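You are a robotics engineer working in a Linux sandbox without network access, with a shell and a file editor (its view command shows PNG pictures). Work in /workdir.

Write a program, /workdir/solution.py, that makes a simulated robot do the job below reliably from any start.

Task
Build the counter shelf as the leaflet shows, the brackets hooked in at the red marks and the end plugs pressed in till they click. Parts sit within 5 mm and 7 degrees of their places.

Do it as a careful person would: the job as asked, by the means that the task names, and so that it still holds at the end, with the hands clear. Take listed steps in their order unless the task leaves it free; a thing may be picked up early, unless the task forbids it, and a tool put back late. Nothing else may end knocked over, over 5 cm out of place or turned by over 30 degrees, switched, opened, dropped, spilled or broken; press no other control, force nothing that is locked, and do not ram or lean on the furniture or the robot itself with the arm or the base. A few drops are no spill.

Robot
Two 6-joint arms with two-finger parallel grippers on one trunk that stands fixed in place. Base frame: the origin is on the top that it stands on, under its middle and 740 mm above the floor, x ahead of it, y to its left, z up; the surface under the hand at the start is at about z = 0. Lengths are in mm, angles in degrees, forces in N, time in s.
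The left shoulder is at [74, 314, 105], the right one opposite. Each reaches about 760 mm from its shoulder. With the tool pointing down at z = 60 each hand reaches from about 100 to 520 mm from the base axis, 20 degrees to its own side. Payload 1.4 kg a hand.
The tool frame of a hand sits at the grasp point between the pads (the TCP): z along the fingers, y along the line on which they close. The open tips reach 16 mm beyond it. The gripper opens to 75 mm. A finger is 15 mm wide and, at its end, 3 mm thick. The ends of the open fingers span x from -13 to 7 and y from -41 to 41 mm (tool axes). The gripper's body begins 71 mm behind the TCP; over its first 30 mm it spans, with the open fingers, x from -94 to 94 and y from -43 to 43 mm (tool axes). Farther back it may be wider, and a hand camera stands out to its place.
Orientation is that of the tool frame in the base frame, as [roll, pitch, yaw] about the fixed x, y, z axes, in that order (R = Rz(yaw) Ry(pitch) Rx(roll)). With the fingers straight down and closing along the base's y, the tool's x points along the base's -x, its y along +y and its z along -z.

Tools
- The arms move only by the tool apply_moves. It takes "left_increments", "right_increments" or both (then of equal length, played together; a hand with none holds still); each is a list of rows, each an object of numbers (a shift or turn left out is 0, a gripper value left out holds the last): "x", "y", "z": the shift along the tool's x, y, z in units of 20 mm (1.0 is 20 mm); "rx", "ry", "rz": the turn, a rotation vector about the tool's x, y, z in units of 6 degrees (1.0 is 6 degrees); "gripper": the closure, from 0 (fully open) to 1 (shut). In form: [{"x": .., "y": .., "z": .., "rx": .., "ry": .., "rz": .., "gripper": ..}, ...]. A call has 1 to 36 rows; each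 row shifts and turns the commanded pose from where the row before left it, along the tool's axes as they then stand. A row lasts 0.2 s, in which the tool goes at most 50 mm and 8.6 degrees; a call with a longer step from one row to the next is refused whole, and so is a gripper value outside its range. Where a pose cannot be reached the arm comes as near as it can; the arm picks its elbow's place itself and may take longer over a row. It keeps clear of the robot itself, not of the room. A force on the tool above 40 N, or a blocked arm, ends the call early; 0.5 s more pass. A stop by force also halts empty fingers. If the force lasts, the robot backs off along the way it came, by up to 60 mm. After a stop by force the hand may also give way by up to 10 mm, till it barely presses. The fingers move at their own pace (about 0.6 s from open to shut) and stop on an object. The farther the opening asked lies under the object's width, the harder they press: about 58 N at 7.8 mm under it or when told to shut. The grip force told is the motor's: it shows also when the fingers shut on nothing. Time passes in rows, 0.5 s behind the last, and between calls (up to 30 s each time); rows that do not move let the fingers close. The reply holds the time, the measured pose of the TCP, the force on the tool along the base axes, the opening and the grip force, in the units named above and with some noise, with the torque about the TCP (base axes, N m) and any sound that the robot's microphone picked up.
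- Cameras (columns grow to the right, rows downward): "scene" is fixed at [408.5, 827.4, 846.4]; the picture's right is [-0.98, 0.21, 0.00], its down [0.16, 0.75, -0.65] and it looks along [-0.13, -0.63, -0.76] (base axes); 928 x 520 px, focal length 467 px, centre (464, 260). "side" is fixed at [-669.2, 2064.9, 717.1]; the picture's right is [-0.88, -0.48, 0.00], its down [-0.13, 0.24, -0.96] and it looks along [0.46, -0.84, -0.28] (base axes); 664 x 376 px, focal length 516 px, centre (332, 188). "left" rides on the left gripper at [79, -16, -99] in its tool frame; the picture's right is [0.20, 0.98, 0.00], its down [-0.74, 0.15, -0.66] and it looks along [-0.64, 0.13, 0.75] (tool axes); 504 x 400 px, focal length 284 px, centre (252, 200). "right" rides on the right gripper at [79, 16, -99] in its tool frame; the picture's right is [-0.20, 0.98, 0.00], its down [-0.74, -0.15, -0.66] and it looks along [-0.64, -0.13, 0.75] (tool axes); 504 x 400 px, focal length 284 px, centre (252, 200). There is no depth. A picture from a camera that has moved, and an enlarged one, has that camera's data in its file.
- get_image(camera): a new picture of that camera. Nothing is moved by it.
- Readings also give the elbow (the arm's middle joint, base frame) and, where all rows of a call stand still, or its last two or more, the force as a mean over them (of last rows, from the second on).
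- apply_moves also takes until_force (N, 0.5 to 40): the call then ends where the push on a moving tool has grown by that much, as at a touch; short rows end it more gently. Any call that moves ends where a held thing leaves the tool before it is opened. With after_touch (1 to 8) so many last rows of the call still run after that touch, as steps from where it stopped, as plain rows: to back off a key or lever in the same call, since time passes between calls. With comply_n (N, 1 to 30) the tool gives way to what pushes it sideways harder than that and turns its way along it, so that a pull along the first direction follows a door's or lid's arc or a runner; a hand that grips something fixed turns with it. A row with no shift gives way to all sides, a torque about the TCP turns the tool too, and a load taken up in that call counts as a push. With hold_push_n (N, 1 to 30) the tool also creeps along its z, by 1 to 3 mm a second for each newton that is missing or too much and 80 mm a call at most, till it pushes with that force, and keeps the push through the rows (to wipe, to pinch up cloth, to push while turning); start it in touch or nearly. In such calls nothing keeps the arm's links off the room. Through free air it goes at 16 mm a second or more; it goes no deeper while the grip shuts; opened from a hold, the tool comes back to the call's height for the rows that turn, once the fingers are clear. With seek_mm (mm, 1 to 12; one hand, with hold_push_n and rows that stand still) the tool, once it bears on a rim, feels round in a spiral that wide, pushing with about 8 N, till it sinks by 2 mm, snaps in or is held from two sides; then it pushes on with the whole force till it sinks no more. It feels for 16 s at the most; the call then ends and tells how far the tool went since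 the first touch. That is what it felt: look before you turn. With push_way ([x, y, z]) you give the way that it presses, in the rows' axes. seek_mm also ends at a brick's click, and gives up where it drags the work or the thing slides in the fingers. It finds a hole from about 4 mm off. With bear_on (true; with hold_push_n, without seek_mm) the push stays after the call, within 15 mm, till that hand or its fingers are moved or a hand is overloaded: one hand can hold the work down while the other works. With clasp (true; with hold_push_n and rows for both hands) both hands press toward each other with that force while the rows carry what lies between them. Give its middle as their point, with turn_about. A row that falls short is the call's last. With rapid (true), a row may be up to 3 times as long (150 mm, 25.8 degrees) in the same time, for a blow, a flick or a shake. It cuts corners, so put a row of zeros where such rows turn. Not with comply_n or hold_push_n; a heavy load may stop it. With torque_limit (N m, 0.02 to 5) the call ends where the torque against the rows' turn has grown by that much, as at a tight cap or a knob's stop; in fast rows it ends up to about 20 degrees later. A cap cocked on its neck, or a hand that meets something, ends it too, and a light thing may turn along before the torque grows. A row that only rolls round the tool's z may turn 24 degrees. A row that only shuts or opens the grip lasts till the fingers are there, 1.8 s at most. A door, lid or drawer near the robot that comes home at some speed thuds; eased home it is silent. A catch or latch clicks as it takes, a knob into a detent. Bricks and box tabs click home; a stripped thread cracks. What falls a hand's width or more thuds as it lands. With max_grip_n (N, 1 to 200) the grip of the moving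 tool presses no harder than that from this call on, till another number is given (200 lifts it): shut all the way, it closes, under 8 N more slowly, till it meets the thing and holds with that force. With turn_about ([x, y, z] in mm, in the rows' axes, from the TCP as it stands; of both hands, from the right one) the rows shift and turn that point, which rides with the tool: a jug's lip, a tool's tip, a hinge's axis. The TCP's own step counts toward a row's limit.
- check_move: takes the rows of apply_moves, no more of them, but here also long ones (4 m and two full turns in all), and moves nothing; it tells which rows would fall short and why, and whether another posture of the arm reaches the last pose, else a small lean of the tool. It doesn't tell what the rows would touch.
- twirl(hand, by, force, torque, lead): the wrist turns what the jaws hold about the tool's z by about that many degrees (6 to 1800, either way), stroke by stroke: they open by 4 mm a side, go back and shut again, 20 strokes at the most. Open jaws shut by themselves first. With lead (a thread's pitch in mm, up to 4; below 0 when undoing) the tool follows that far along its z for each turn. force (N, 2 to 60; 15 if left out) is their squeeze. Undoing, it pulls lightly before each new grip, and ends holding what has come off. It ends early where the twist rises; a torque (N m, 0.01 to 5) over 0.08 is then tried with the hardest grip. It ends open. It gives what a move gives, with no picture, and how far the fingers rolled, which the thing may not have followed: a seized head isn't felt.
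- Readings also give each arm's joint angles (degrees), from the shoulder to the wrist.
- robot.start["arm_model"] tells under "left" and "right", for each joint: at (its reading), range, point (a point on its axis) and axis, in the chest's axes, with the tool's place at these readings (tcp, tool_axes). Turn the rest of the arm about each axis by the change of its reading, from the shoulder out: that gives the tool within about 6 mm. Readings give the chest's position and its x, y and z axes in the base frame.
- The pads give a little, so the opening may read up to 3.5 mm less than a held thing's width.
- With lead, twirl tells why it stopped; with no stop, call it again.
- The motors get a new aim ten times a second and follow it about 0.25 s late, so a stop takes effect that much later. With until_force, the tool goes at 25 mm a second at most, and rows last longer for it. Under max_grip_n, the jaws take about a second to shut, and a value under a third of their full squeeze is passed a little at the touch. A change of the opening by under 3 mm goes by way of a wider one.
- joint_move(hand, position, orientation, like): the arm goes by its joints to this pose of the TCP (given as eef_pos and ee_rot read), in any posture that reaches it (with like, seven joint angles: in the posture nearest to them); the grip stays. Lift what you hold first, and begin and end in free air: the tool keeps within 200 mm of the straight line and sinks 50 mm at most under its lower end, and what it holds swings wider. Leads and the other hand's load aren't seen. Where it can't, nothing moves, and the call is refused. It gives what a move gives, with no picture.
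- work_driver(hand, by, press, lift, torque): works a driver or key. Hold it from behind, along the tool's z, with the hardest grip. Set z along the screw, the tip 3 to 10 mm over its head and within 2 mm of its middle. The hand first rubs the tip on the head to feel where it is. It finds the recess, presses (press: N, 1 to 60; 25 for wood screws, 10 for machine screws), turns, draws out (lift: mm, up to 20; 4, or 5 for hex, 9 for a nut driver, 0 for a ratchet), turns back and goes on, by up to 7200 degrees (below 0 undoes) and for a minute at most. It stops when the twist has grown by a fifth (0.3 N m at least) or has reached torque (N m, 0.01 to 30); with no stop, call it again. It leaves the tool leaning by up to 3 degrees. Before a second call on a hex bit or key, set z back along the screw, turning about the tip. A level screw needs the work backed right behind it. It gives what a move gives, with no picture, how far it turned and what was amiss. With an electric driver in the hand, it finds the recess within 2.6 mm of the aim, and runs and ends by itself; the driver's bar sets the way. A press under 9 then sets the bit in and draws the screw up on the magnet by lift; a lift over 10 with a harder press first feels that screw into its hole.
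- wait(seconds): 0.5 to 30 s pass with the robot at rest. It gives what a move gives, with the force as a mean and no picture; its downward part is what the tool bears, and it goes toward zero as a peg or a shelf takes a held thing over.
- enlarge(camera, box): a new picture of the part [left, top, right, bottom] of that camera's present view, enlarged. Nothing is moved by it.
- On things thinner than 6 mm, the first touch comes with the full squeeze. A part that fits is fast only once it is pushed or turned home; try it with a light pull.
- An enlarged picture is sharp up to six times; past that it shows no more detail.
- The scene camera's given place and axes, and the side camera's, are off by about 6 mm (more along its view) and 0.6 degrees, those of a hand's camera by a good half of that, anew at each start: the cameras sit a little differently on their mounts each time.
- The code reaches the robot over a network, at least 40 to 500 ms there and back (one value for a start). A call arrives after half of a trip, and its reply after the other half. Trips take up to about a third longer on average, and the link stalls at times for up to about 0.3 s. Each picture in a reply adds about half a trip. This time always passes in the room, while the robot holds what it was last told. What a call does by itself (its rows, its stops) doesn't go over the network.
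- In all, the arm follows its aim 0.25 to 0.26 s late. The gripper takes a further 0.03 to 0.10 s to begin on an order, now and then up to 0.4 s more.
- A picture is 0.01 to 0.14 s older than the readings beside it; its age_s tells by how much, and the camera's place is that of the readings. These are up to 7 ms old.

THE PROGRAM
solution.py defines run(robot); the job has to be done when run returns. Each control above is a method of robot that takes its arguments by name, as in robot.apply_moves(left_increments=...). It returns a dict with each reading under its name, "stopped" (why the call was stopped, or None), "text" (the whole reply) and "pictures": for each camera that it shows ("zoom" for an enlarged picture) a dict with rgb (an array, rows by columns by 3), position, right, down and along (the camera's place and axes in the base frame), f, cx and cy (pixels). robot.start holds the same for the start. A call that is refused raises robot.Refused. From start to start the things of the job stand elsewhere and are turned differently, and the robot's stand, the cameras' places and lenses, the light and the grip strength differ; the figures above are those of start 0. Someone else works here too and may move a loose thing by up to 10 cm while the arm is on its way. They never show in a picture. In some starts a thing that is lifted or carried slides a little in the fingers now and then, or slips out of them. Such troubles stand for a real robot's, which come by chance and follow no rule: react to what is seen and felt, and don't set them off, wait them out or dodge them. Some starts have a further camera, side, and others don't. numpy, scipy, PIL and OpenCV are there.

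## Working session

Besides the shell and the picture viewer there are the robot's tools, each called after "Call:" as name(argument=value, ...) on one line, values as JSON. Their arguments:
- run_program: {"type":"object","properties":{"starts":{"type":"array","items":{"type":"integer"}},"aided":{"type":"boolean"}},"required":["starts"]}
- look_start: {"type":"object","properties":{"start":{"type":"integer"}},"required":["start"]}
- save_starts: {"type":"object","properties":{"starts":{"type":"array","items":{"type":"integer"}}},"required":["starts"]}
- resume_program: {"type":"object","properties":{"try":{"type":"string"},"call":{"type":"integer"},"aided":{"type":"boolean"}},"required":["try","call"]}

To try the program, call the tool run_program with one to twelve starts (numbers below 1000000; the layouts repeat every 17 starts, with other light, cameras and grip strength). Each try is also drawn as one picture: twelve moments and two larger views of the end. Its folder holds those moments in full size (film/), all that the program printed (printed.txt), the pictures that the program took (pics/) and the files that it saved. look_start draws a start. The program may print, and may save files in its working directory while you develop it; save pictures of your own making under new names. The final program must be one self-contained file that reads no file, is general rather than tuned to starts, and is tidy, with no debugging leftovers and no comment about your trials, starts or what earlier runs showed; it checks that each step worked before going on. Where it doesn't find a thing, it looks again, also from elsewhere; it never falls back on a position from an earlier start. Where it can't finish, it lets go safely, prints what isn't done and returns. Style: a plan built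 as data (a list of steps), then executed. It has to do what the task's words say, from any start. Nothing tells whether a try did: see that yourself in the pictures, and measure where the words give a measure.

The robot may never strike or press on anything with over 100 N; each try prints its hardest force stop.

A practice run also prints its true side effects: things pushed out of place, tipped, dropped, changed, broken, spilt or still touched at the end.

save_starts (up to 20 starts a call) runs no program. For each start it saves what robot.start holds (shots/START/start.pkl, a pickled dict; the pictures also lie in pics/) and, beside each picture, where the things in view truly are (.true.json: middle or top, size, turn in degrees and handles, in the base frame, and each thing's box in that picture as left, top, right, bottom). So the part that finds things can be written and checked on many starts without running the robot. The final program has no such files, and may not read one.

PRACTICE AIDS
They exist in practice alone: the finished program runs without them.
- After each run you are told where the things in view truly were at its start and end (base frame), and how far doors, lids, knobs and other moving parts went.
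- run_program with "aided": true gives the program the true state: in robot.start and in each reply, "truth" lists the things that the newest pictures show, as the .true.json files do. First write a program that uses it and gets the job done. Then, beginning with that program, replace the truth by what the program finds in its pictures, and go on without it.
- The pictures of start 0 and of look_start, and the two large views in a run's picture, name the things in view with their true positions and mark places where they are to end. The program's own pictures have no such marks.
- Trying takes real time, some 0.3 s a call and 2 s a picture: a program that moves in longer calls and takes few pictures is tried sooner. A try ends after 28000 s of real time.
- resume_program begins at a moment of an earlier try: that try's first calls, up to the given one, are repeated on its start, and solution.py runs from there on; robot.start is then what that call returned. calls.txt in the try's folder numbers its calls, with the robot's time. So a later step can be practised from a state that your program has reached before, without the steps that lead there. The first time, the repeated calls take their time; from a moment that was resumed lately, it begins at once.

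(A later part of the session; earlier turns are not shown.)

```bash
cd /workdir; cat src/g_xsurvey.py | head -300
```

```text
# ---------------------------------------------------------------------------
# Finding things: many placings of a shape are tried against several pictures
# ---------------------------------------------------------------------------

# count: how many there are; reach: the mm by which a first guess may be off; tries: how many guesses that takes;
# proof: the share of its edges that must show; probes: points of it that are grey; zone: for the large things, the
# least and the most of x, y and yaw
Stock = collections.namedtuple("Stock", "count reach tries proof probes zone", defaults=[None, None])
STOCK = {"left tray": Stock(1, 12, 12000, 0.45, grid(0, (-140, 140), 8), ((230, 100, -125), (500, 700, -55))),
         "right tray": Stock(1, 12, 12000, 0.45, grid(0, (-140, 140), 8), ((230, -650, -125), (500, -50, -55))),
         "plinth": Stock(1, 9, 25000, 0.48, grid((-SOCKET_X, SOCKET_X), SOCKET_Y, 45), ((120, -220, 0), (400, 320, 360))),
         "upright": Stock(2, 8, 30000, 0.55), "board": Stock(2, 10, 30000, 0.55), "rail": Stock(2, 8, 10000, 0.55),
         "bracket": Stock(4, 7, 30000, 0.56), "plug": Stock(2, 4, 40000, 0.64)}


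def holders(kind, tray):
    """Where a tray's holders would keep the parts of a kind."""
    s = 1 if tray == "left tray" else -1
    return {"upright": [shift(78 * s, -140, 28) @ turn(x=-90)],
            "board": [pose((-83 * s, 0, 56), rot(120 * unit((-1, s, -s))))],
            "rail": [shift(-25 * s, 20, 18) @ turn(z=90)],
            "bracket": [shift(25 * s, y, 56) for y in (-20, 135)]}.get(kind, [])


@functools.cache
def loaded(tray):
    """The shape of a tray with the two large parts in it."""
    pieces, marks = [piece for piece in SHAPES[tray].pieces if piece[0][:, 2].max() < 16], []
    for kind in ("upright", "board"):
        (T,) = holders(kind, tray)
        pieces += [(apply(T, corners), *rest) for corners, *rest in SHAPES[kind].pieces]
        marks += [(apply(T, outline), T[:3, :3] @ normal, colour) for outline, normal, colour in SHAPES[kind].marks if colour]
    return Shape(pieces, marks)


@functools.cache
def rests(kind):
    """The poses in which a part can lie on a level surface, its middle over the origin."""
    shape, found = SHAPES[kind], [np.eye(4)] * (kind != "board")
    hull, middle = ConvexHull(shape.corners), shape.skin.mean(0)
    for plane in np.unique(hull.equations.round(3), axis=0):
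        foot = middle - (plane[:3] @ middle + plane[3] + 0.2) * plane[:3]
        if (hull.equations[:, :3] @ foot + hull.equations[:, 3]).max() < 0 and norm(foot - middle) < 30:
            if all(T[2, :3] @ plane[:3] > -0.99 for T in found):
                found.append(inv(frame((0, 0, 0), -plane[:3], (0.3, 1, 0.2))))
    return [shift(*-apply(T, shape.centre)[:2], -apply(T, shape.corners)[:, 2].min()) @ T for T in found]


def bulk(shape):
    """Points all over a shape and within it."""
    return np.vstack([shell(shape), 0.55 * shell(shape) + np.r_[0.45 * shape.centre, 0]])


def spun(T, twists, centre):
    """Poses turned about a point of theirs and shifted."""
    R, pivot = Rotation.from_rotvec(np.radians(twists[:, 3:])).as_matrix(), T[:, :3, :3] @ centre + T[:, :3, 3]
    result = T.copy()
    result[:, :3, :3] = R @ T[:, :3, :3]
    result[:, :3, 3] = pivot + twists[:, :3] - result[:, :3, :3] @ centre
    return result


def settled(shape, T, bodies):
    """Lets a shape come to rest on some bodies from each of many poses: it rocks till its middle gets no lower."""
    cell, middles, R = 3, T[:, :3, :3] @ shape.centre + T[:, :3, 3], np.float32(T[:, :3, :3])
    low, high = (np.percentile(middles[:, :2], share, axis=0) + margin for share, margin in ((1, -shape.radius), (99, shape.radius)))
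    ranges = [np.arange(a, b, cell) for a, b in zip(low, high)]
    ground, eye = np.dstack(np.meshgrid(*ranges, [0], indexing="ij")).reshape(-1, 3), np.array([300, 0, 1e6])
    blockers = screens(bodies)
    relief = np.concatenate([norm(part - eye) - first_hit(eye, part, blockers) for part in np.array_split(ground, 20)])
    relief = np.float32(relief.reshape(len(ranges[0]), -1))
    points = np.float32(np.vstack([shape.corners, shape.point[::len(shape.point) // 40], shape.skin[:int(shape.radius)]]) - shape.centre)
    levers = np.array([norm(np.cross(points, axis)).mean() for axis in np.eye(3)])
    heights, places = np.full(len(T), np.inf), np.float32((middles[:, :2, None] - low[:, None]) / cell + 0.5)
    for size in np.r_[0, np.geomspace(0.25, 0.006, 40)] * shape.radius:
        tries = R @ np.float32(Rotation.from_rotvec(size / levers * RANDOM.standard_normal((len(T), 3))).as_matrix())
        p = (tries.reshape(-1, 3) @ points.T).reshape(len(T), 3, -1)
        at = (p[:, :2] / cell + places).astype(np.int32)
        height = (relief.ravel().take(at[:, 0] * relief.shape[1] + at[:, 1], mode="clip") - p[:, 2]).max(1)
        R[height < heights], heights = tries[height < heights], np.minimum(height, heights)
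    T = np.tile(np.eye(4), (len(T), 1, 1))
    T[:, :3, :3] = Rotation.from_matrix(R).as_matrix()
    T[:, :3, 3] = np.c_[middles[:, :2], heights] - T[:, :3, :3] @ shape.centre
    return T


class Shot:
    """A view that is kept, with the robot as it stood in it."""

    STEP, FAR = 4, 3000

    def __init__(self, view, robot):
        self.view, self.noted = view, []
        self.robot = [Body(b.name, b.shape, inv(view.camera.pose) @ b.pose, view.camera) for b in robot]
        columns, rows = np.meshgrid(*(np.arange(0, n, self.STEP) + self.STEP / 2 - 0.5 for n in view.size))
        self.rays = np.dstack([(np.dstack([columns, rows]) - view.centre) / view.f, np.ones(rows.shape)])
        self.depth = np.full(rows.shape, self.FAR, np.float32)

    def shadow(self, body):
        """The depth at which a body stands in each part of the picture."""
        C, depth = self.view.camera.pose, np.full_like(self.depth, self.FAR)
        for corners, planes in zip((p[0] for p in body.shape.pieces), solids([body])):
            pixels, depths = self.view.project(apply(body.pose, corners))
            if depths.max() > 1:
                (left, top), (right, bottom) = np.clip([pixels.min(0) / self.STEP, pixels.max(0) / self.STEP + 1], 0, 999).astype(int)
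                rays, part = self.rays[top:bottom, left:right], depth[top:bottom, left:right]
                own = planes @ C
                slope = np.tensordot(own[:, :3], rays, (1, 2)) + 1e-9
                at = -own[:, 3, None, None] / slope
                enters, leaves = np.where(slope < 0, at, -np.inf).max(0), np.where(slope > 0, at, np.inf).min(0)
                part[:] = np.where((enters < leaves) & (enters > 0), np.minimum(part, enters), part)
        return depth

    def screen(self, things):
        """Takes note of what is known to stand in the picture."""
        for body in [b for b in self.robot + things if b not in self.noted]:
            self.depth = np.minimum(self.depth, self.shadow(body))
            if body.name not in ("link", "finger"):
                self.view.claim(Outline(self.view, body, screens(self.robot + things), 9000))
            self.noted.append(body)

    def locate(self, p, slack):
        """For points in the camera's frame (3 x ...): their places in the picture's maps, and which of them show."""
        view, z = self.view, np.maximum(p[2], 1)
        u, v = ((p[k] * (view.f / z) + np.float32(view.centre[k] + 0.5)).astype(np.int32) for k in (0, 1))
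        shown = (u >= 2) & (u < view.size[0] - 2) & (v >= 2) & (v < view.size[1] - 2)
        shown &= z < self.depth.ravel().take(v // self.STEP * self.depth.shape[1] + u // self.STEP, mode="clip") + slack
        return v * view.size[0] + u, shown

    def tint(self, points, colour):
        """How well points agree with a colour, and which of them show."""
        at, shown = self.locate(apply(inv(self.view.camera.pose), points).T, 6)
        return self.view.colour[colour].ravel().take(at, mode="clip") / 255, shown

    def rate(self, shape, T, count, reach):
        """For each pose of a shape: how much of it shows, and how much of that lies on edges and has its colour."""
        view, f4 = self.view, np.float32
        M = (inv(view.camera.pose) @ T).astype(f4)
        R, t = M[:, :3, :3].transpose(1, 0, 2), M[:, :3, 3].T[:, :, None]
        eye = -(R * t).sum(0)
        long = np.nonzero(shape.length > min(8, 1.5 * reach))[0]
        k = long[np.linspace(0, len(long) - 1, count).astype(int)]
        p, way = R @ shape.point[k].T.astype(f4) + t, R @ shape.way[k].T.astype(f4)
        front1, front2 = (eye @ n[k].T.astype(f4) > (n * shape.point)[k].sum(1).astype(f4) for n in (shape.n1, shape.n2))
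        du, dv = (way[j] - p[j] / p[2] * way[2] for j in (0, 1))
        layer = (np.arctan2(du, -dv) * f4(BINS / np.pi) + f4(BINS + 0.5)).astype(np.int32) % BINS
        at, shown = self.locate(p, 3 + reach)
        shown &= view.claimed.ravel().take(at, mode="clip") == 0
        scale = view.f / np.maximum(M[:, 2, 3:], 60)
        weight = np.where(front1 & front2, f4(0.45), front1 | front2) * shown * np.minimum(np.hypot(du, dv), 1)
        distance = view.distance.ravel().take(layer * view.size.prod() + at, mode="clip") / (3 + 2 * reach * scale)
        near = (weight / (1 + distance * distance)).sum(1)
        k = slice(count // 2)
        at, shown = self.locate(R @ shape.skin[k].T.astype(f4) + t, 3 + reach)
        shown &= eye @ shape.skin_normal[k].T.astype(f4) > (shape.skin_normal * shape.skin)[k].sum(1).astype(f4)
        tint = shown * np.where(shape.skin_colour[k] == RED, f4(3), f4(1))
        hue = (view.colour.ravel().take(shape.skin_colour[k] * view.size.prod() + at, mode="clip") * tint).sum(1) / 255
        worth = np.minimum(scale[:, 0] * shape.radius / 25, 1) / count
        return worth * weight.sum(1), worth * near * (0.25 + 0.75 * (hue + 0.7) / (tint.sum(1) + 1))


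def rating(shots, shape, T, count, reach):
    """By how much poses of a shape agree with the shots, beyond chance."""
    shown, agreed = np.zeros((2, len(T)))
    middles = T[:, :3, :3] @ shape.centre + T[:, :3, 3]
    for shot in shots:
        pixels, depth = shot.view.project(middles)
        index = np.nonzero(shot.view.shows(pixels, -0.5 * shape.radius * shot.view.f / np.maximum(depth, 100)[:, None]))[0]
        for part in np.array_split(index, 1 + len(index) * count // 100000) if len(index) else ():
            more = shot.rate(shape, T[part], count, reach)
            shown[part], agreed[part] = shown[part] + more[0], agreed[part] + more[1]
    return (agreed - (0.2 + 0.014 * reach) * shown) / (shown + 0.4) ** 0.7


def distinct(shape, T, scores, apart, count, crowd):
    """The best poses that differ by some mm, with no more than a crowd of them in one spot."""
    order = np.argsort(-scores)[:12000]
    ends = np.vstack([shape.centre, shape.centre + np.diag(np.ptp(shape.corners, axis=0)) / 2])
    marks = (T[order, :3, :3] @ ends.T + T[order, :3, 3:]).transpose(2, 1, 0).astype(np.float32)
    room, kept = np.full(len(order), crowd), []
    while (room > 0).any() and len(kept) < count:
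        kept.append((room > 0).argmax())
        away = abs(marks - marks[:, :, kept[-1], None]).max(1)
        room -= (away[0] < 12 + 0.2 * shape.radius) + crowd * (away.max(0) <= apart)
    return order[kept]


@functools.cache
def likenesses(shape):
    """The turns of a shape that leave it looking much the same."""
    middle = shape.skin.mean(0)
    axes = np.linalg.eigh(np.cov(shape.skin.T))[1] if shape.radius > 30 else np.eye(3)
    size = np.ptp(shape.corners @ axes, axis=0)
    turns = [R for R in Rotation.create_group("O").as_matrix() if np.trace(R) < 2.9 and (abs(R) @ size / size).max() < 1.4]
    return np.array([pose(middle, axes @ R @ axes.T) @ shift(*-middle) for R in turns])


def search(shots, shape, T, reach, merit, wobble, spots=18):
    """The best placings of a shape and their scores. The most promising of many poses climb, from coarse to fine."""
    points, count, size = 36, 260, np.ptp(shape.corners, axis=0)
    T = T[distinct(shape, T, rating(shots, shape, T, points, reach) + merit(T, reach), reach, count, count // spots)]
    while reach > 0.8:
        spread = 0.55 * reach * np.r_[1, 1, wobble, np.degrees(np.r_[wobble, wobble, 1] / shape.radius)]
        twists = spread * RANDOM.standard_normal((len(T), 7000 // count, 6))
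        twists[:, :6], points, reach = 0, min(points + 12, 110), 0.75 * reach
        twists[:, 1:6, :3] = RANDOM.normal(0, 0.12 * size.max(), (len(T), 5, 1)) * T[:, None, :3, size.argmax()]
        tries = spun(np.repeat(T, twists.shape[1], 0), twists.reshape(-1, 6), shape.centre)
        best = np.argsort(-rating(shots, shape, tries, points, reach).reshape(len(T), -1))[:, :4]
        mean = spun(T, np.take_along_axis(twists, best[..., None], 1).mean(1), shape.centre)
        T = np.stack([mean, tries[best[:, 0] + twists.shape[1] * np.arange(len(T))]], 1).reshape(-1, 4, 4)
        scores = rating(shots, shape, T, points, reach) + merit(T, reach)
        better = scores.reshape(-1, 2).argmax(1) + np.arange(0, len(T), 2)
        count = max(50, int(0.7 * count))
        best = better[distinct(shape, T[better], scores[better], reach, count, max(5, count // spots))]
        T, scores = T[best], scores[best]
        leaders = distinct(shape, T, scores, 1, 8, 1)
        if reach > 1.5 and wobble > 0.3:
            T = np.vstack([T, *(T[leaders[:2 + 20 // len(likenesses(shape))], None] @ likenesses(shape))])
    return T[leaders], scores[leaders]


class Survey:
    """Looks around with all cameras till every thing is found; lost ones are sought first where they last were."""

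    def __init__(self, world):
        self.world, self.lost, self.shots, self.hunches, self.checked = world, world.lost, [], [], []
        self.points = grid(range(60, 631, 30), range(-720, 781, 30), 20)
        self.covered, self.round = np.zeros(len(self.points)), 0

    def missing(self):
        return [kind for kind, stock in STOCK.items() if len(self.world.find(kind)) < stock.count]

    def likelihood(self, points, kinds):
        """How likely it is that a missing thing of these kinds lies at each of some points. A tray brings half the kit."""
        def around(middle, x, y):
            return np.exp(-0.5 * (((points - middle)[:, :2] / (x, y)) ** 4).sum(1))

        world = self.world
        zones = [np.array(STOCK[kind].zone)[:, :2] for kind in kinds if STOCK[kind].zone]
        value = 0.01 + sum(2 * around((*zone.mean(0), 0), *np.ptp(zone, axis=0) / 2.5) for zone in zones)
        trays = [b.middle for b in world.things if b.name in TRAYS]
        for tray in trays:
            own = collections.Counter(b.name for b in world.things if norm(b.origin - tray) <= norm(b.origin - trays).min())
            lacking = any(own[kind] < STOCK[kind].count / 2 for kind in kinds if not STOCK[kind].zone)
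            value += around(tray - (15, 0, 0), 260, 200) * (1 if lacking and not self.lost else 0.08)
        for b in [b for b in self.lost if b.name in kinds]:
            value += around(b.middle, 110, 110) + 2 * around(b.middle if b.anchor is None else apply(b.anchor, b.centre), 110, 110)
        return value * (world.room.shape.depth(points) > 0 if world.find("leaflet") else 1)

    def worth(self):
        """What a look at each point of the table is worth now."""
        return self.likelihood(self.points, self.missing()) * (0.02 + np.exp(-1.5 * self.covered))

    def shoot(self, eye, spot=None, width=None):
        world = self.world
        view = world.view(eye, spot, width)
        for body in [b for b in world.things if b.name not in FIXTURES and b.parent is None]:
            world.belief.loosen(body, (0.35, 0.15))
        world.digest(eye, view)
        if eye is not world:
            view.camera = Body(eye.name, parent=eye.camera)
            world.belief.loosen(view.camera, (0.1, 0.02))
            world.belief.attach(view.camera, None)
        self.covered += view.sight(self.points, screens(world.scenery(eye)))
        self.shots.append(Shot(view, [b for b in world.scenery(eye) if b not in world.things]))
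        alike = [shot for shot in self.shots if (shot.view.camera is world.camera) == (eye is world)]
        if len(alike) > (4 if eye is world else 11):
            self.discard(alike[0])

    def discard(self, shot):
        self.shots.remove(shot)
        if shot.view.camera is not self.world.camera:
            self.world.belief.forget(shot.view.camera)

    def look_from_afar(self):
        """Enlarges the part of the scene camera's view that is worth most."""
        world, points = self.world, self.points
        worth = self.worth() * (world.lens.sight(points, screens(world.scenery(world))) > 0)
        spot = max(points[np.argsort(-worth)[:200:4]], key=lambda point: worth @ (norm(points - point) < 220))
        self.shoot(world, spot, 400)

    def send_camera(self, points, worth):
        """Brings the camera of a free hand to where it sees most of some points. Gives that arm, or None."""
        choices = [c for arm in self.world.arms if not arm.held for c in self.world.lookouts(arm, points, worth)]
        choices = sorted((c for c in choices if c[0] > 0), key=lambda c: -c[0])
        return next((arm for _, arm, q in choices if self.world.send_to(arm, [q])), None)

    def look_from_near(self):
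        arm = self.send_camera(self.points, self.worth())
        if arm:
            self.shoot(arm)

    def check(self, middle):
        """Looks closely at a spot where a thing seems to lie."""
        world, points = self.world, middle + grid((-12, 12), (-12, 12), 12)
        self.checked.append(middle)
        arm = self.send_camera(points, np.ones(4))
        if arm:
            self.shoot(arm, middle, 250)
        if world.lens.sight(points, screens(world.scenery(world))).all():
```

```bash
cd /workdir; sed -n 301,560p src/g_xsurvey.py
```

```text
            self.shoot(world, middle, 300)

    def verdict(self, body):
        """How well the shots bear a thing out, with and without the edges of known things, and from how many places."""
        results = []
        for fresh in (True, False):
            outlines = [Outline(shot.view, body, screens(self.world.things + shot.robot), fresh=fresh) for shot in self.shots]
            outlines = [o for o in outlines if o.weight.sum() > 2]
            for outline in outlines:
                outline.collect(5)
            outlines = sorted(outlines, key=lambda o: support([o]))[len(outlines) // 4:]
            results.append((support(outlines), len({tuple(o.view.camera.pose[:3, 3] // 30) for o in outlines if support([o]) > 0.45})))
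        return min(results)

    def levels(self, points):
        """The height of the surface that bears a thing at each of some points."""
        heights = np.zeros(len(points))
        for body in self.world.things:
            corners = apply(body.pose, body.shape.pieces[0][0])
            if np.ptp(corners[:, 2]) < 25 and body.shape.radius > 150 and body.name != "upright":
                top = corners[:, 2].max()
                inside = (solids([body])[0] @ (np.c_[points[:, :2], points[:, :2] * 0] + (0, 0, top - 4, 1)).T).max(0) < 0
                heights[inside & ((top < 25) | (RANDOM.random(len(points)) < 0.4))] = top
        return heights

    def tinted(self, points, colour):
        """How far the shots agree that points have a colour."""
        tint = shown = 0
        for shot in self.shots:
            value, shows = shot.tint(points, colour)
            tint, shown = tint + value * shows, shown + shows
        return (tint + 0.1) / (shown + 0.5)

    def bareness(self, points):
        """How far some points have bare wood around them, from 0 to 1."""
        ground = grid(range(0, 700, 10), range(-800, 900, 10), 0)
        ground[:, 2] = self.levels(ground)
        wood = cv2.blur(self.tinted(ground, WOOD).reshape(70, -1), (9, 9))
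        rows, columns = np.clip((points[:, :2] + (5, 805)) // 10, 0, (69, 169)).astype(int).T
        return np.clip((wood[rows, columns] - 0.18) / 0.25, 0, 1)

    def guesses(self, kind, spots=None):
        """Poses in which a thing may lie, anywhere or around some spots, drawn where the shots show its colour."""
        stock, shape, poses = STOCK[kind], SHAPES[kind], np.array(rests(kind))
        for shot in self.shots:
            shot.screen(self.world.things)
        count = (6 if kind != "plinth" else 12) * stock.tries
        if stock.zone:
            places, rest = RANDOM.uniform(*stock.zone, (count, 3)), np.zeros(count, int)
            yaws, places[:, 2] = places[:, 2].copy(), 0
            spin = Rotation.from_euler("z", yaws[:, None], degrees=True)
            odds = np.prod([self.tinted(places + spin.apply(probe), GREY) ** 2 for probe in stock.probes], 0)
        else:
            odds = self.likelihood(self.points, [kind]) * (self.covered > 0)
            if spots is None:
                places = RANDOM.choice(self.points, count, p=odds / odds.sum()) + RANDOM.uniform(-15, 15, (count, 3))
            else:
                places = RANDOM.choice(spots, stock.tries) + RANDOM.normal(0, 0.25 * shape.radius, (stock.tries, 3))
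            count = len(places)
            yaws, places[:, 2] = RANDOM.uniform(0, 360, count), self.levels(places)
            rest = RANDOM.integers(len(poses), size=count) * ((kind != "plug") | (RANDOM.random(count) < 0.4))
            odds = self.tinted(places + (poses[:, :3, :3] @ shape.centre + poses[:, :3, 3])[rest], shape.skin_colour[0]) ** 5
            odds *= 1 + 6 * self.bareness(places)
        k = np.argsort(RANDOM.exponential(size=count) / odds)[:stock.tries]
        T = spun(poses[rest[k]], np.column_stack([places[k], np.zeros((len(k), 2)), yaws[k]]), shape.centre)
        return np.vstack([T, self.tumbled(kind, T[:6000])]) if not stock.zone and (self.lost or self.round > 3) else T

    def tumbled(self, kind, T):
        """Poses in which a part may have fallen to rest on other things, around some others. A long one keeps its heading."""
        shape, world, count = SHAPES[kind], self.world, len(T)
        middles, T = T[:, :3, :3] @ shape.centre + T[:, :3, 3], T.copy()
        T[::2] = spun(T[::2], RANDOM.normal(0, (0, 0, 0, 60, 60, 60), (len(T[::2]), 6)), shape.centre)
        anchors = [b.anchor for b in self.lost if b.name == kind and b.anchor is not None and shape.radius > 100]
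        for k, anchor in enumerate(anchors):
            own = slice(k, 2 * count // 3, len(anchors))
            along = anchor[:3, np.ptp(shape.corners, axis=0).argmax()]
            rolls = np.outer(RANDOM.uniform(-180, 180, len(T[own])), np.r_[0, 0, 0, along])
            T[own] = spun(spun(np.tile(anchor, (len(rolls), 1, 1)), rolls, shape.centre), RANDOM.normal(0, (0, 0, 0, 0, 0, 18), rolls.shape), shape.centre)
            middles[own] = RANDOM.normal(apply(anchor, shape.centre), 50, (len(rolls), 3))
        T[:, :3, 3] = middles - T[:, :3, :3] @ shape.centre
        around = [world.plates, world.room, *world.things]
        low = [b for b in around if apply(b.pose, b.shape.corners)[:, 2].min() < 60]
        return settled(shape, T, around) if low == around else np.vstack([settled(shape, T[::2], around), settled(shape, T[1::2], low)])

    def oddness(self, kind, middles):
        """How far some places are, from 0 to 1, from where the missing parts of a kind can have got to since they fell."""
        anchors = [b.anchor for b in self.lost if b.name == kind]
        if len(anchors) < STOCK[kind].count - len(self.world.find(kind)) or any(anchor is None for anchor in anchors):
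            return np.zeros(len(middles))
        away = np.min([norm((middles - apply(anchor, SHAPES[kind].centre))[:, :2]) for anchor in anchors], 0)
        return np.clip((away - 110 - 0.3 * SHAPES[kind].radius) / 120, 0, 1)

    def bear_out(self, bodies, shots):
        for shot in shots:
            self.world.belief.fit(shot.view, bodies, self.world.things + shot.robot, tries=1500, count=2)

    def face_up(self, rail):
        """Turns a rail over if its pegs show on the other side of the bar."""
        over = rail.pose @ FLIPS["rail"][1]
        bar, votes = solids([rail])[:1], []
        for T in (rail.pose, over):
            pegs, vote = apply(T, grid((-PEG_X, PEG_X), (-1, 1), (-3, -5))), 0
            for shot in self.shots:
                eye, (tint, shown) = shot.view.camera.pose[:3, 3], shot.tint(pegs, GREEN)
                apart = ~hidden(eye, 2 * pegs - eye, (bar - (0, 0, 0, 1.5), np.array([[*rail.middle, 130]])))
                vote += (tint - 0.4) @ (shown & apart)
            votes.append(vote + 0.5 * T[2, 2])
        note("pegs", np.array(votes))
        if votes[1] > votes[0]:
            rail.pose = over

    def find_tray(self, kind):
        """Looks for a loaded tray in the newest shot, whose camera may still be well off."""
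        world, shot = self.world, self.shots[-1]
        wobble = 0.1 if shot.view.camera is world.camera else 0.6
        found = search([shot], loaded(kind), self.guesses(kind), STOCK[kind].reach, lambda T, reach: 0, wobble)
        for T, score in list(zip(*found))[:2]:
            start = world.belief.snapshot()
            bodies = [world.add(kind, level(*T[:2, 3], 0, heading(T)), (15, 15, 0.3, 0.1, 0.1, 2.5))]
            for part in ("upright", "board"):
                bodies.append(world.add(part, holders(part, kind)[0], (1, 0.4), bodies[0]))
            self.bear_out(bodies, self.shots[::-1])
            verdicts = [self.verdict(b) for b in bodies]
            note("tray", kind, bodies[0].middle, heading(T), score, np.array(verdicts))
            if all(good for _, good in verdicts[1:]) and np.mean([v[0] for v in verdicts]) > 0.5:
                for body in bodies[1:]:
                    world.belief.attach(body, None)
                return
            for body in bodies:
                world.remove(body)
            world.belief.restore(start)

    def find_leaflet(self):
        """It stands between the trays, just before the wall."""
        world = self.world
        for body in world.find("leaflet"):
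            world.remove(body)
        x, y, _ = np.mean([b.middle for b in world.things if b.name in TRAYS], 0)
        leaflet = world.add("leaflet", level(x + 130, y, 0, -90), (8, 8, 0.3, 0.1, 0.1, 1.5))
        self.bear_out([leaflet], self.shots)
        note("leaflet", leaflet.middle, heading(leaflet.pose), *self.verdict(leaflet))
        world.set_wall()

    def candidates(self, kind):
        """Poses in which a missing thing seems to lie. For the small parts the best spots are searched again."""
        world, stock, shape = self.world, STOCK[kind], SHAPES[kind]
        earlier = np.reshape([b.pose for b in self.lost if b.name == kind], (-1, 4, 4))
        stowed = np.reshape([b.pose @ H for b in world.things if b.name in TRAYS for H in holders(kind, b.name)], (-1, 4, 4))

        def merit(T, reach):
            """A thing mostly stands upright on something; a patch of its colour amid bare table speaks for it."""
            middles = T[:, :3, :3] @ shape.centre + T[:, :3, 3]
            room = clearance(bulk(shape), T, solids([world.table, *world.things]), 10.0) if len(T) < 1000 else 0
            there = (abs(T[:, None] - earlier)[:, :, :3].max(3).max(2) < 4).any(1)
            return ((0.12 + 0.07 * self.bareness(middles)) * self.tinted(middles, shape.pieces[0][1]) + 0.04 * (T[:, 2, 2] > 0.9)
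                    - 0.03 * np.maximum(0, abs(room) - 1 - 0.5 * reach) * ~there - 0.15 * self.oddness(kind, middles))

        T, scores = search(self.shots, shape, np.vstack([self.guesses(kind), earlier, stowed]), stock.reach, merit, 0.1 if stock.zone else 0.6)
        if kind in ("bracket", "plug"):
            best = T[:stock.count - len(world.find(kind)) + 1]
            more = self.guesses(kind, best[:, :3, :3] @ shape.centre + best[:, :3, 3])
            more = search(self.shots, shape, more, 0.7 * stock.reach, merit, 0.6, len(best) + 1)
            T, scores = np.vstack([T, more[0]]), np.r_[scores, more[1]]
        vacant = [H for H in stowed if all(norm(b.middle - apply(H, shape.centre)) > 30 for b in world.find(kind))]
        return [T[k] for k in distinct(shape, T, scores, 3, stock.count + 6, 3) if scores[k] > 0.16] + vacant

    def place(self, kind, T):
        """Adds a thing, fitted to the shots. One that seems to rest on the table is taken to."""
        shape, spread = SHAPES[kind], (1.5, 2)
        up = max((rest[2, :3] for rest in rests(kind)), key=lambda up: up @ T[2, :3])
        flat = nudged(T, np.r_[0, 0, 0, np.degrees(np.cross(T[:3, :3] @ up, (0, 0, 1)))], apply(T, shape.centre))
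        height = apply(flat, shape.corners)[:, 2].min()
        if STOCK[kind].zone or (up @ T[2, :3] > 0.985 and height < 4.5):
            T, spread = shift(z=-height) @ flat, (3, 3, 0.3, 0.1, 0.1, 1) if STOCK[kind].zone else (1.5, 1.5, 0.5, 0.7, 0.7, 2)
        body = self.world.add(kind, T, spread)
        self.bear_out([body], self.shots)
        if kind == "rail":
            self.face_up(body)
        if kind == "board":
            others = [b for b in self.world.things if b is not body]
            body.pose = body.pose @ turned_over(body, FLIPS[kind], [(shot.view, screens(others + shot.robot)) for shot in self.shots])[0]
            self.world.belief.loosen(body, (1.5, 0.7), keep=0)
            self.bear_out([body], self.shots[-3:])
        return body

    def adopt(self, body):
        """Takes a thing that was found for the nearest one of its kind that was lost."""
        for lost in sorted((b for b in self.lost if b.name == body.name), key=lambda b: norm(b.middle - body.middle))[:1]:
            body.anchor, body.origin = lost.anchor, lost.origin
            self.lost.remove(lost)

    def trial(self, kind, T):
        """How well a thing at a pose is borne out and how likely it is there, from how many places, and the thing as fitted."""
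        world = self.world
        start, body = world.belief.snapshot(), self.place(kind, T)
        share, good = self.verdict(body)
        world.remove(body)
        world.belief.restore(start)
        share *= 1 - 0.25 * (clearance(shell(body.shape), body.pose, solids([world.table, *world.things]))[0] > 4.5)
        errors = sum(b.name == kind and abs(b.pose - body.pose)[:3].max(0) @ (9, 9, 9, 1) < 10 for b in world.errors)
        share -= 0.2 * self.oddness(kind, body.middle[None])[0] + 0.05 * min(errors, 3)
        note("try", kind, body.middle, body.pose[2, :3], heading(body.pose, 1), share, good)
        return share, good, body

    def rivals(self, body):
        """Other poses in which a thing would look much the same."""
        shape = body.shape
        yield from body.pose @ likenesses(shape) if body.name in ("bracket", "upright") else ()
        for rest in rests(body.name) if body.name in ("bracket", "plug") else ():
            places = RANDOM.normal(body.middle, 2 + 0.05 * shape.radius, (1500, 3))
            twists = np.c_[places[:, :2], self.levels(places), 0 * places[:, :2], RANDOM.uniform(0, 360, 1500)]
            T = spun(np.tile(rest, (1500, 1, 1)), twists, shape.centre)
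            yield T[rating(self.shots, shape, T, 70, 1.5).argmax()]

    def find(self, kind):
        """Adds the things of a kind that two shots bear out; a doubtful one is kept as a hunch."""
        world, stock, spots = self.world, STOCK[kind], []
        trials = sorted((self.trial(kind, T) for T in self.candidates(kind)), key=lambda trial: -trial[0])
        for share, _, body in list(trials):
            if len(spots) <= stock.count - len(world.find(kind)) and all(norm(body.middle - spot) > 20 for spot in spots):
                spots.append(body.middle)
                trials += [self.trial(kind, T) for T in self.rivals(body)] if 0.36 < share < 0.8 else []
        taken, floors = [], solids([b for b in world.things if b.name in FIXTURES[:3]])
        floors[..., 3] -= 20 * (floors[..., 2] < -0.9)
        for share, good, body in sorted(trials, key=lambda trial: -trial[0]):
            others = np.vstack([floors, solids([b for b in world.things + taken if b.name not in FIXTURES])])
            if kind in self.missing() and clearance(bulk(body.shape), body.pose, others)[0] > -3 - 0.4 * self.round:
                if share > stock.proof * (1 - 0.015 * self.round) + 0.025 * max(0, 5 - self.round) * bool(self.lost) and good > 1:
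                    self.adopt(self.place(kind, body.pose))
                elif share > 0.7 * stock.proof:
                    taken.append(body)
                    checks = sum(norm(body.middle - middle) < 15 for middle in self.checked)
                    self.hunches.append((share / stock.proof - 0.25 * checks, kind, body.middle))

    def complete(self, rounds=10):
        """Gives whether all things are found."""
        world = self.world
        try:
            for self.round in range(rounds):
                for look in (self.look_from_afar, self.look_from_near):
                    look()
                    for kind in TRAYS if not world.find("leaflet") else ():
                        if kind in self.missing():
                            self.find_tray(kind)
                if (not world.find("leaflet") or (self.round == 2 and not world.find("plinth"))) and not set(TRAYS) & set(self.missing()):
                    self.find_leaflet()
                for promise, _, middle in sorted((h for h in self.hunches if h[1] in self.missing()), key=lambda h: -h[0])[:2]:
                    if promise > 0.7 + 0.2 * (self.round < 4):
                        self.check(middle)
                if self.round >= (1 if self.lost else 2) and world.find("leaflet"):
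                    self.hunches = []
                    for kind in self.missing():
                        self.find(kind)
                    if not self.missing():
                        break
        finally:
            for shot in list(self.shots):
                self.discard(shot)
            world.belief.cov[:len(world.first_doubt), :len(world.first_doubt)] += 0.02 * world.first_doubt
        return not self.missing()
```

```bash
cd /workdir; cat src/d_vision.py
```

```text
# ---------------------------------------------------------------------------
# Seeing: the edges of the shapes are fitted to the edges in the pictures
# ---------------------------------------------------------------------------

BINS = 12
RANDOM = np.random.default_rng(1)


class Body:
    """A frame, with or without a shape, placed in its parent's frame."""

    def __init__(self, name, shape=None, local=None, parent=None):
        self.name, self.shape, self.parent = name, shape, parent
        self.local = np.eye(4) if local is None else local.copy()
        self.centre = shape.centre if shape else np.zeros(3)
        self.origin, self.anchor = self.middle, None    # where it was first seen, and its pose on last leaving a hand

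    @property
    def pose(self):
        return self.local if self.parent is None else self.parent.pose @ self.local

    @pose.setter
    def pose(self, T):
        self.local = T.copy() if self.parent is None else inv(self.parent.pose) @ T

    @property
    def middle(self):
        return apply(self.pose, self.centre)

    @property
    def setting(self):
        return self.local

    def displace(self, setting, twist):
        self.local = setting @ nudged(np.eye(4), twist, self.centre)

    def screws(self):
        return screws(self.pose @ shift(*self.centre))

    def chain(self):
        return [self] + (self.parent.chain() if self.parent else [])


def camera_pose(picture):
    return frame(picture["position"], picture["along"], picture["down"])


def solids(bodies):
    """The planes of all pieces of these bodies, in the base frame."""
    return np.vstack([np.zeros((0, PLANES, 4))] + [body.shape.planes @ inv(body.pose) for body in bodies])


def screens(bodies):
    """The same, with a bounding ball for each piece."""
    balls = [np.column_stack([apply(b.pose, b.shape.balls[:, :3]), b.shape.balls[:, 3]]) for b in bodies]
    return solids(bodies), np.vstack([np.zeros((0, 4))] + balls)


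def first_hit(eye, points, blockers):
    """For each point, how far from the eye the first screen lies on the way to it."""
    planes, balls = blockers
    rays, length = unit(points - eye), norm(points - eye)
    along = (balls[:, :3] - eye) @ rays.T
    near = (norm(balls[:, :3] - eye)[:, None] ** 2 - along ** 2 < balls[:, 3:] ** 2) & (along - balls[:, 3:] < length)
    piece, ray = np.nonzero(near)
    start = (planes[:, :, :3] @ eye + planes[:, :, 3] + 0.05)[piece]
    slope = np.einsum("ijk,ik->ij", planes[piece, :, :3], rays[ray]) + 1e-9
    enters = np.where(slope < 0, -start / slope, -np.inf).max(1, initial=-np.inf)
    leaves = np.where(slope > 0, -start / slope, np.inf).min(1, initial=np.inf)
    hits = (enters < leaves) & (enters > 0)
    np.minimum.at(length, ray[hits], enters[hits])
    return length


def hidden(eye, points, blockers, slack=0.6):
    return first_hit(eye, points, blockers) < norm(points - eye) - slack


class Lens:
    """How a camera, which is a body, maps the room to a picture."""

    def __init__(self, picture, camera):
        self.camera, self.f = camera, float(picture["f"])
        self.centre = np.array([picture["cx"], picture["cy"]], float) - 0.5
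        self.size = np.array(np.shape(picture["rgb"])[1::-1])

    def project(self, points):
        """The pixels and depths of points of the base frame."""
        p = apply(inv(self.camera.pose), points)
        depth = np.maximum(p[..., 2], 1.0)
        return self.centre + self.f * p[..., :2] / depth[..., None], depth

    def shows(self, pixels, border=3):
        return ((pixels > border) & (pixels < self.size - 1 - border)).all(-1)

    def sight(self, points, blockers):
        """How well the points show, from 0 to 1: best from near and from above."""
        eye, (pixels, depth) = self.camera.pose[:3, 3], self.project(points)
        shown = self.shows(pixels, 12) & ~hidden(eye, points, blockers)
        return shown * np.minimum(1, self.f / depth / 0.8) * unit(eye - points)[:, 2]

    def flow(self, points):
        """How the pixels of points move with a screw (points x 2 x 6)."""
        C = self.camera.pose
        p = apply(inv(C), points)
        depth = np.maximum(p[:, 2], 1)[:, None, None]
        J = C[:3, :3].T @ sway(points)
        return self.f / depth * (J[:, :2] - p[:, :2, None] / depth * J[:, 2:])


class View(Lens):
    """One picture with its edges and colours."""

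    def __init__(self, picture, camera):
        super().__init__(picture, camera)
        self.rgb = np.asarray(picture["rgb"], np.uint8)
        rgb = np.float32(self.rgb)
        mix = np.array([[0.33, 0.34, 0.33], [0.5, -0.5, 0], [0.25, 0.25, -0.5]], np.float32)
        smooth = cv2.GaussianBlur(rgb @ mix.T, (0, 0), 0.9)
        self.gx, self.gy = (np.int16(cv2.Sobel(smooth, cv2.CV_32F, k, 1 - k, scale=16)) for k in (1, 0))
        self.noise = max(32.0, float(np.percentile(norm(np.hypot(self.gx[::3, ::3], self.gy[::3, ::3])), 40)))
        self.colour = self._colours(cv2.GaussianBlur(rgb, (0, 0), 1.2))
        self.claimed = np.zeros(rgb.shape[:2], np.uint8)

    def bare(self, pixels):
        """Which pixels may show an edge of something new."""
        return self.lookup(self.claimed, 0, pixels)[0] == 0

    def claim(self, outline):
        """Sets aside the edges that an outline accounts for."""
        pixels, depths = self.project(apply(outline.body.pose, outline.point))
        for (u, v), depth in zip(np.round(pixels), depths):
            cv2.circle(self.claimed, (int(u), int(v)), int(1.8 + 0.7 * self.f / depth), 1, -1)
        self.__dict__.pop("distance", None)

    @staticmethod
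    def _colours(rgb):
        """For each of the four colours, how well each pixel agrees with it (0 to 255)."""
        r, g, b = np.log(rgb + 8).transpose(2, 0, 1)
        red = np.clip((r - g - 0.4) / 0.2, 0, 1) * np.clip((0.45 - (g - b)) / 0.2, 0, 1)
        green = np.clip((g - r - 0.06) / 0.15, 0, 1) * np.clip((g - b - 0.15) / 0.2, 0, 1)
        rest = (1 - red) * (1 - green)
        glare, dark = (rgb[..., 0] - 205) / 30, np.clip((np.percentile(g[::4, ::4], 90) - 0.6 - g) / 0.4, 0, 1)
        wood = rest * np.clip(np.maximum((r - b - 0.15) / 0.2, glare), 0, 1)
        grey = rest * np.clip((0.55 + 0.1 * dark - abs(r - b)) / 0.2, 0, 1)
        return np.uint8(255 * np.array([grey, wood, red, green]))

    def distance(self):
        """For each edge direction, each pixel's distance from an edge of that direction, in thirds of a pixel."""
        gx, gy = (cv2.GaussianBlur(np.float32(g), (0, 0), 0.8) for g in (self.gx, self.gy))
        xx, yy, xy = (gx * gx).sum(2), (gy * gy).sum(2), (gx * gy).sum(2)
        angle = 0.5 * np.arctan2(2 * xy, xx - yy)
        size = np.minimum(np.sqrt(xx + yy) * (100 / self.noise), 30000)
        edges = cv2.Canny((size * np.cos(angle)).astype(np.int16), (size * np.sin(angle)).astype(np.int16),
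                          220, 400, L2gradient=True) > 0
        _, labels, stats, _ = cv2.connectedComponentsWithStats(edges.astype(np.uint8))
        edges &= (stats[labels, cv2.CC_STAT_AREA] > 6) & (self.claimed == 0)
        rows, columns = np.nonzero(edges)
        turned = angle[rows, columns] * BINS / np.pi
        maps = np.empty((BINS, *edges.shape), np.uint8)
        for k in range(BINS):
            blank = np.ones(edges.shape, np.uint8)
            own = abs((turned - k + BINS / 2) % BINS - BINS / 2) < 1
            blank[rows[own], columns[own]] = 0
            maps[k] = np.minimum(3 * cv2.distanceTransform(blank, cv2.DIST_L2, 3) + 0.5, 255)
        return maps

    def lookup(self, maps, layer, pixels):
        """The maps' values at the pixels, and which of these lie in the picture."""
        width, height = self.size
        u, v = (pixels[..., 0] + 0.5).astype(np.int32), (pixels[..., 1] + 0.5).astype(np.int32)
        within = (u >= 0) & (u < width) & (v >= 0) & (v < height)
        return maps.ravel().take((layer * height + v) * width + u, mode="clip"), within

    def agreement(self, edges, layer, weight, faces, colour, tint, reach):
        """For many placings: how near edge points lie to edges of their direction, and face points to their colour."""
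        distance, within = self.lookup(self.distance, layer, edges)
        score = np.where(within, 1 / (1 + (distance / np.float32(1.8 * reach + 3)) ** 2), np.float32(0.4)) @ weight
        if len(colour):
            value, within = self.lookup(self.colour, colour, faces)
            score += 0.5 * np.where(within, value / np.float32(255), np.float32(0.6)) @ tint / tint.sum()
        return score

    def edges_across(self, pixels, normals, reach):
        """The offsets and strengths of the edges that cross short lines along the normals."""
        steps = np.arange(-reach, reach + 1, dtype=np.float32)
        along = normals[:, ::-1] * (1, -1)
        gx = gy = 0
        for side in (-1.5, 0, 1.5):
            at = ((pixels + side * along)[:, None] + steps[:, None] * normals[:, None]).astype(np.float32)
            gx = gx + cv2.remap(self.gx, at, None, cv2.INTER_LINEAR) / 3
            gy = gy + cv2.remap(self.gy, at, None, cv2.INTER_LINEAR) / 3
        across = norm(gx * normals[:, None, :1] + gy * normals[:, None, 1:]) / self.noise
        askew = norm(gx * along[:, None, :1] + gy * along[:, None, 1:]) / self.noise
        before, at, after = across[:, :-2], across[:, 1:-1], across[:, 2:]
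        peak = (at > before) & (at >= after) & (at > 2) & (askew[:, 1:-1] < 0.8 + 0.35 * at)
        halo = cv2.dilate(across.astype(np.float32), np.ones((1, 9), np.uint8))[:, 1:-1]
        strength = np.where(peak, np.clip((at - 1.5) / 4, 0, 1) * (at / (halo + 1e-6)) ** 1.5, 0)
        offset = steps[1:-1] + 0.5 * (before - after) / np.minimum(before - 2 * at + after, -1e-6)
        best = np.argsort(-strength, 1)[:, :4]
        return np.take_along_axis(offset, best, 1).clip(-reach, reach), np.take_along_axis(strength, best, 1)


class Outline:
    """The edge points and face points of a body that a view should show."""

    def __init__(self, view, body, blockers, most=260, border=3, fresh=False):
        self.view, self.body = view, body
        shape, T, eye = body.shape, body.pose, view.camera.pose[:3, 3]
        own_eye = apply(inv(T), eye)
        sight = unit(own_eye - shape.point)
        front1, front2 = (sight * shape.n1).sum(1), (sight * shape.n2).sum(1)
        middle = unit(shape.n1 + shape.n2)
        rim = unit(np.cross(shape.way, sight))
        rim *= np.sign((rim * middle).sum(1))[:, None]
        crease = (front1 > 0) & (front2 > 0)
        point = shape.point + shape.bevel[:, None] * (np.where(crease[:, None], middle, rim) - shape.n1 - shape.n2)
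        pixels, depth = view.project(apply(T, point))
        seen = view.shows(pixels, border) & (depth > 15) & (view.bare(pixels) if fresh else True) & (np.maximum(front1, front2) > 0.05)
        seen &= (abs((sight * shape.way).sum(1)) < 0.97) & (shape.length * view.f / depth > 5)
        seen &= ~crease | (np.minimum(front1, front2) > 0.05)
        index = np.nonzero(seen & (~crease | shape.creased))[0]
        index = index[~hidden(eye, apply(T, shape.point[index]), blockers)]
        stride = max(1.0, len(index) / most)
        index = index[np.arange(0, len(index) - 0.5, stride).astype(int)]
        self.index, self.point, self.way, self.crease = index, point[index], shape.way[index], crease[index]
        self.blur = np.hypot(0.15, shape.bevel[index] * np.where(self.crease, 0.5, 0.1))
        scale = view.f / depth[index]
        self.weight = np.minimum(1, SPACING * stride / np.maximum(np.clip(shape.length[index], 6, 25), 8 / scale))
        self.weight *= np.where(self.crease & (shape.bevel[index] > 0), 0.5, 1)
        skin = apply(T, shape.skin)
        index = np.nonzero(((unit(own_eye - shape.skin) * shape.skin_normal).sum(1) > 0.25)
                           & view.shows(view.project(skin)[0], border))[0][:400]
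        index = index[~hidden(eye, skin[index], blockers)][:most // 3]
        self.skin, self.colour = shape.skin[index], shape.skin_colour[index]
        self.found = self.strength = None
        self.near = float(np.clip(np.median(scale) / 2.5, 1, 2.5)) if len(scale) else 1.0

    def lines(self):
        """The edge points in the base frame, their pixels, normals there, and spreads in pixels."""
        T = self.body.pose
        points = apply(T, self.point)
        pixels, depth = self.view.project(points)
        along = unit(self.view.project(apply(T, self.point + 0.1 * self.way))[0] - pixels)
        return points, pixels, along[:, ::-1] * (1, -1), np.hypot(0.45, self.blur * self.view.f / depth)

    def collect(self, reach):
        _, pixels, normals, _ = self.lines()
        offset, self.strength = self.view.edges_across(pixels, normals, int(reach * self.near))
        self.found = pixels[:, None] + offset[..., None] * normals[:, None]

    def match(self, slack):
        """Each point's offset to its likeliest edges, and how sure that is."""
        points, pixels, normals, spread = self.lines()
        offsets = ((self.found - pixels[:, None]) * normals[:, None]).sum(2)
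        spread = np.hypot(spread, slack * self.near)
        odds = self.strength * np.exp(-0.5 * (offsets / (1.5 * spread[:, None])) ** 2)
        total = odds.sum(1)
        return points, normals, (odds * offsets).sum(1) / (total + 1e-9), total / (total + 0.12), spread

    def evidence(self, slack=None):
        """The information on the body's screw against the camera, and the pull of the edges (None: as expected)."""
        if slack is None:
            (points, _, normals, spread), offset, sure = self.lines(), 0 * self.weight, np.where(self.crease, 0.4, 0.8)
        else:
            points, normals, offset, sure, spread = self.match(slack)
        A = np.einsum("ij,ijk->ik", normals, self.view.flow(points))
        weighted = A.T * (sure * self.weight / spread ** 2)
        return weighted @ A, weighted @ offset

    def colour_share(self):
        if not len(self.skin):
            return 1.0
        pixels = self.view.project(apply(self.body.pose, self.skin))[0]
        value, within = self.view.lookup(self.view.colour, self.colour, pixels)
        return float(value[within].mean()) / 255 if within.any() else 1.0


def turned_over(body, turns, views):
    """Which of some turns about its own axes best fits a body to views, each with its screens; and by what lead."""
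    totals = []
    for T in turns:
        outlines = [Outline(view, Body(body.name, body.shape, body.pose @ T), hiding, 2000) for view, hiding in views]
        for outline in [o for o in outlines if len(o.point)]:
            outline.collect(5)
        totals.append(sum(o.weight @ (o.match(0.7)[3] - 0.4) for o in outlines if len(o.point)))
    note("turns", np.array(totals))
    return turns[np.argmax(totals)], max(totals) - totals[0]


def support(outlines):
    """The share of the outlines that lies on edges, lessened where the colours are wrong."""
    outlines = [o for o in outlines if len(o.point)]
    if not outlines:
        return 0.0
    weights = [o.weight * np.where(o.crease, 0.6, 1) for o in outlines]
    return float(sum((w @ o.match(0)[3]) / 0.89 * min(1, 0.3 + o.colour_share()) for w, o in zip(weights, outlines))
                 / sum(w.sum() for w in weights))


class Belief:
    """The joint uncertainty of all bodies. Each has six freedoms, in mm and degrees."""

    def __init__(self):
        self.bodies, self.cov = [], np.zeros((0, 0))

    def own(self, body):
        k = 6 * self.bodies.index(body)
        return slice(k, k + 6)

    def loosen(self, body, spread, axes=None, keep=1.0):
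        """Adds doubt along a frame's axes (else the body's), after keeping a share of the old doubt."""
        if body not in self.bodies:
            self.bodies.append(body)
            self.cov = np.pad(self.cov, (0, 6))
        own = self.own(body)
        root = np.eye(6) if axes is None else np.linalg.solve(body.screws(), screws(axes))
        root = root * np.repeat(spread, 6 // len(spread))
        self.cov[own] *= keep
        self.cov[:, own] *= keep
        self.cov[own, own] += root @ root.T

    def forget(self, body):
        if body in self.bodies:
            self.cov = np.delete(np.delete(self.cov, self.own(body), 0), self.own(body), 1)
            self.bodies.remove(body)

    def screws(self, body, base):
        """How a body moves against a base body, or the room, with all the freedoms."""
        S = np.zeros((6, len(self.cov)))
        own, other = set(body.chain()), set(base.chain() if base else [])
        for link in (own ^ other).intersection(self.bodies):
            S[:, self.own(link)] = link.screws() * (1 if link in own else -1)
        return S

    def attach(self, body, parent):
        A = np.eye(len(self.cov))
        A[self.own(body)] = np.linalg.solve(body.screws(), self.screws(body, parent))
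        self.cov = A @ self.cov @ A.T
        T, body.parent = body.pose, parent
        body.pose = T

    def doubt(self, body, base=None, points=None):
        """The largest spread (mm) of a body's corners, or of some points, against a base body."""
        J = sway(apply(body.pose, body.shape.corners[::3] if points is None else points)) @ self.screws(body, base)
        return float(np.sqrt(((J @ self.cov) * J).sum((1, 2)).max()))

    def spreads(self, body, base, points):
        """The largest spread of a body's points against a base body, along each of the body's axes."""
        J = body.pose[:3, :3].T @ sway(apply(body.pose, points)) @ self.screws(body, base)
        return np.sqrt(((J @ self.cov) * J).sum(2).max(0))

    def snapshot(self):
        return [b.setting for b in self.bodies], self.cov.copy()

    def restore(self, snapshot, state=None):
        settings, self.cov = snapshot[0], snapshot[1].copy()
        state = np.zeros(len(self.cov)) if state is None else state
        for body, setting, twist in zip(self.bodies, settings, state.reshape(-1, 6)):
            body.displace(setting, twist)

    def solve(self, start, state, outlines, slacks):
        """Moves the bodies till the outlines lie on their edges. Gives the state and how unlikely it was."""
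        prior = start[1]
        for slack in slacks:
            info, pull = np.zeros_like(prior), np.zeros(len(prior))
            for outline in outlines:
                S = self.screws(outline.body, outline.view.camera)
                H, g = outline.evidence(slack)
                info, pull = info + S.T @ H @ S, pull + S.T @ g
            gain = np.linalg.inv(np.eye(len(prior)) + info @ prior)
            stress = gain @ (pull + info @ state)
            state, cov = prior @ stress, prior @ gain
            self.restore((start[0], (cov + cov.T) / 2), state)
        return state, float(stress @ state)

    def guesses(self, outlines, count, tries):
        """The best few distinct states from a search, coarse to fine, through what is still in doubt."""
        view = outlines[0].view
        root = np.linalg.cholesky(self.cov + 1e-6 * np.eye(len(self.cov)))
        lines = [o.lines() for o in outlines]
        skins = [apply(o.body.pose, o.skin) for o in outlines]
        pixels = np.vstack([line[1] for line in lines] + [view.project(s)[0] for s in skins])
        S = [self.screws(o.body, view.camera) @ root for o in outlines]
        J = np.vstack([view.flow(p) @ s for p, s in zip([line[0] for line in lines] + skins, S * 2)])
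        normals = np.vstack([line[2] for line in lines])
        layer = np.round(np.arctan2(normals[:, 1], normals[:, 0]) * BINS / np.pi).astype(int) % BINS
        weight = np.concatenate([o.weight * np.where(o.crease, 0.6, 1) for o in outlines])
        colour = np.concatenate([o.colour for o in outlines])
        n = len(layer)
        _, size, axes = np.linalg.svd(J.reshape(-1, len(root)) / np.sqrt(len(J)), full_matrices=False)
        size, axes = size[:7][size[:7] > 0.7], axes[:7][size[:7] > 0.7]
        if not len(size) or size[0] < 1.5:
            return [np.zeros(len(root))]
        moves = (J @ axes.T).reshape(-1, len(size)).T.astype(np.float32)
        weight = (weight / weight.sum()).astype(np.float32)
        tint = np.where(colour >= RED, 3, 1).astype(np.float32)
        reach = 2.0
        while np.prod(np.maximum(1, 3.5 * size / reach)) > tries:
            reach *= 1.15
        tries = int(min(tries, 300 + 30 * np.prod(np.maximum(1, size))))
        trial = np.vstack([np.zeros(len(size)), 1.25 * RANDOM.standard_normal((tries, len(size)))])
        while True:
            score = -0.004 * (trial ** 2).sum(1)
            for k in range(0, len(trial), 1000):
                at = (trial[k:k + 1000].astype(np.float32) @ moves).reshape(-1, len(pixels), 2) + pixels.astype(np.float32)
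                score[k:k + 1000] += view.agreement(at[:, :n], layer, weight, at[:, n:], colour, tint, reach)
            order = np.argsort(-score)[:600]
            last = reach <= 2
            kept = trial[order[:1]]
            for candidate in trial[order]:
                if len(kept) < (count if last else 24) and norm((kept - candidate) * size).min() > (6 if last else 0.8 * reach):
                    kept = np.vstack([kept, candidate])
            if last:
                return [root @ axes.T @ k for k in kept]
            noise = RANDOM.standard_normal((len(kept), tries // 64, len(size))) * np.minimum(0.5 * reach / size, 0.6)
            trial = np.vstack([kept, (kept[:, None] + noise).reshape(-1, len(size))])
            reach *= 0.68

    def fit(self, view, bodies, scene, least=0.4, evidence=1.5, tries=4000, count=3):
        """Fits the bodies to a view. Gives the outlines of those that it bears out; the others play no part."""
        def outlines(some, most, border=3):
            blockers = screens(scene)
            return [o for o in (Outline(view, b, blockers, most, border) for b in some) if len(o.point) > 3]

        start, best = self.snapshot(), (-np.inf,)
        rough = outlines(bodies, max(40, 180 // max(1, len(bodies))), -25)
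        for state in self.guesses(rough, count, tries) if rough else []:
            self.restore(start, state)
            for reach, slacks in ((9, (3, 3, 2)), (5, (1.5, 1, 0.5, 0))):
                fine = outlines([o.body for o in rough], 260)
                for outline in fine:
                    outline.collect(reach)
                state, strain = self.solve(start, state, fine, slacks)
            if sum(o.weight.sum() for o in fine) > evidence:
                best = max(best, (support(fine) - 0.003 * strain, state, fine), key=lambda b: b[0])
        if best[0] < 0.6 * least:
            self.restore(start)
            return []
        self.restore(start, best[1])
        good = [o for o in best[2] if support([o]) > least]
        self.solve(start, best[1], good, (0,))
        return good
```

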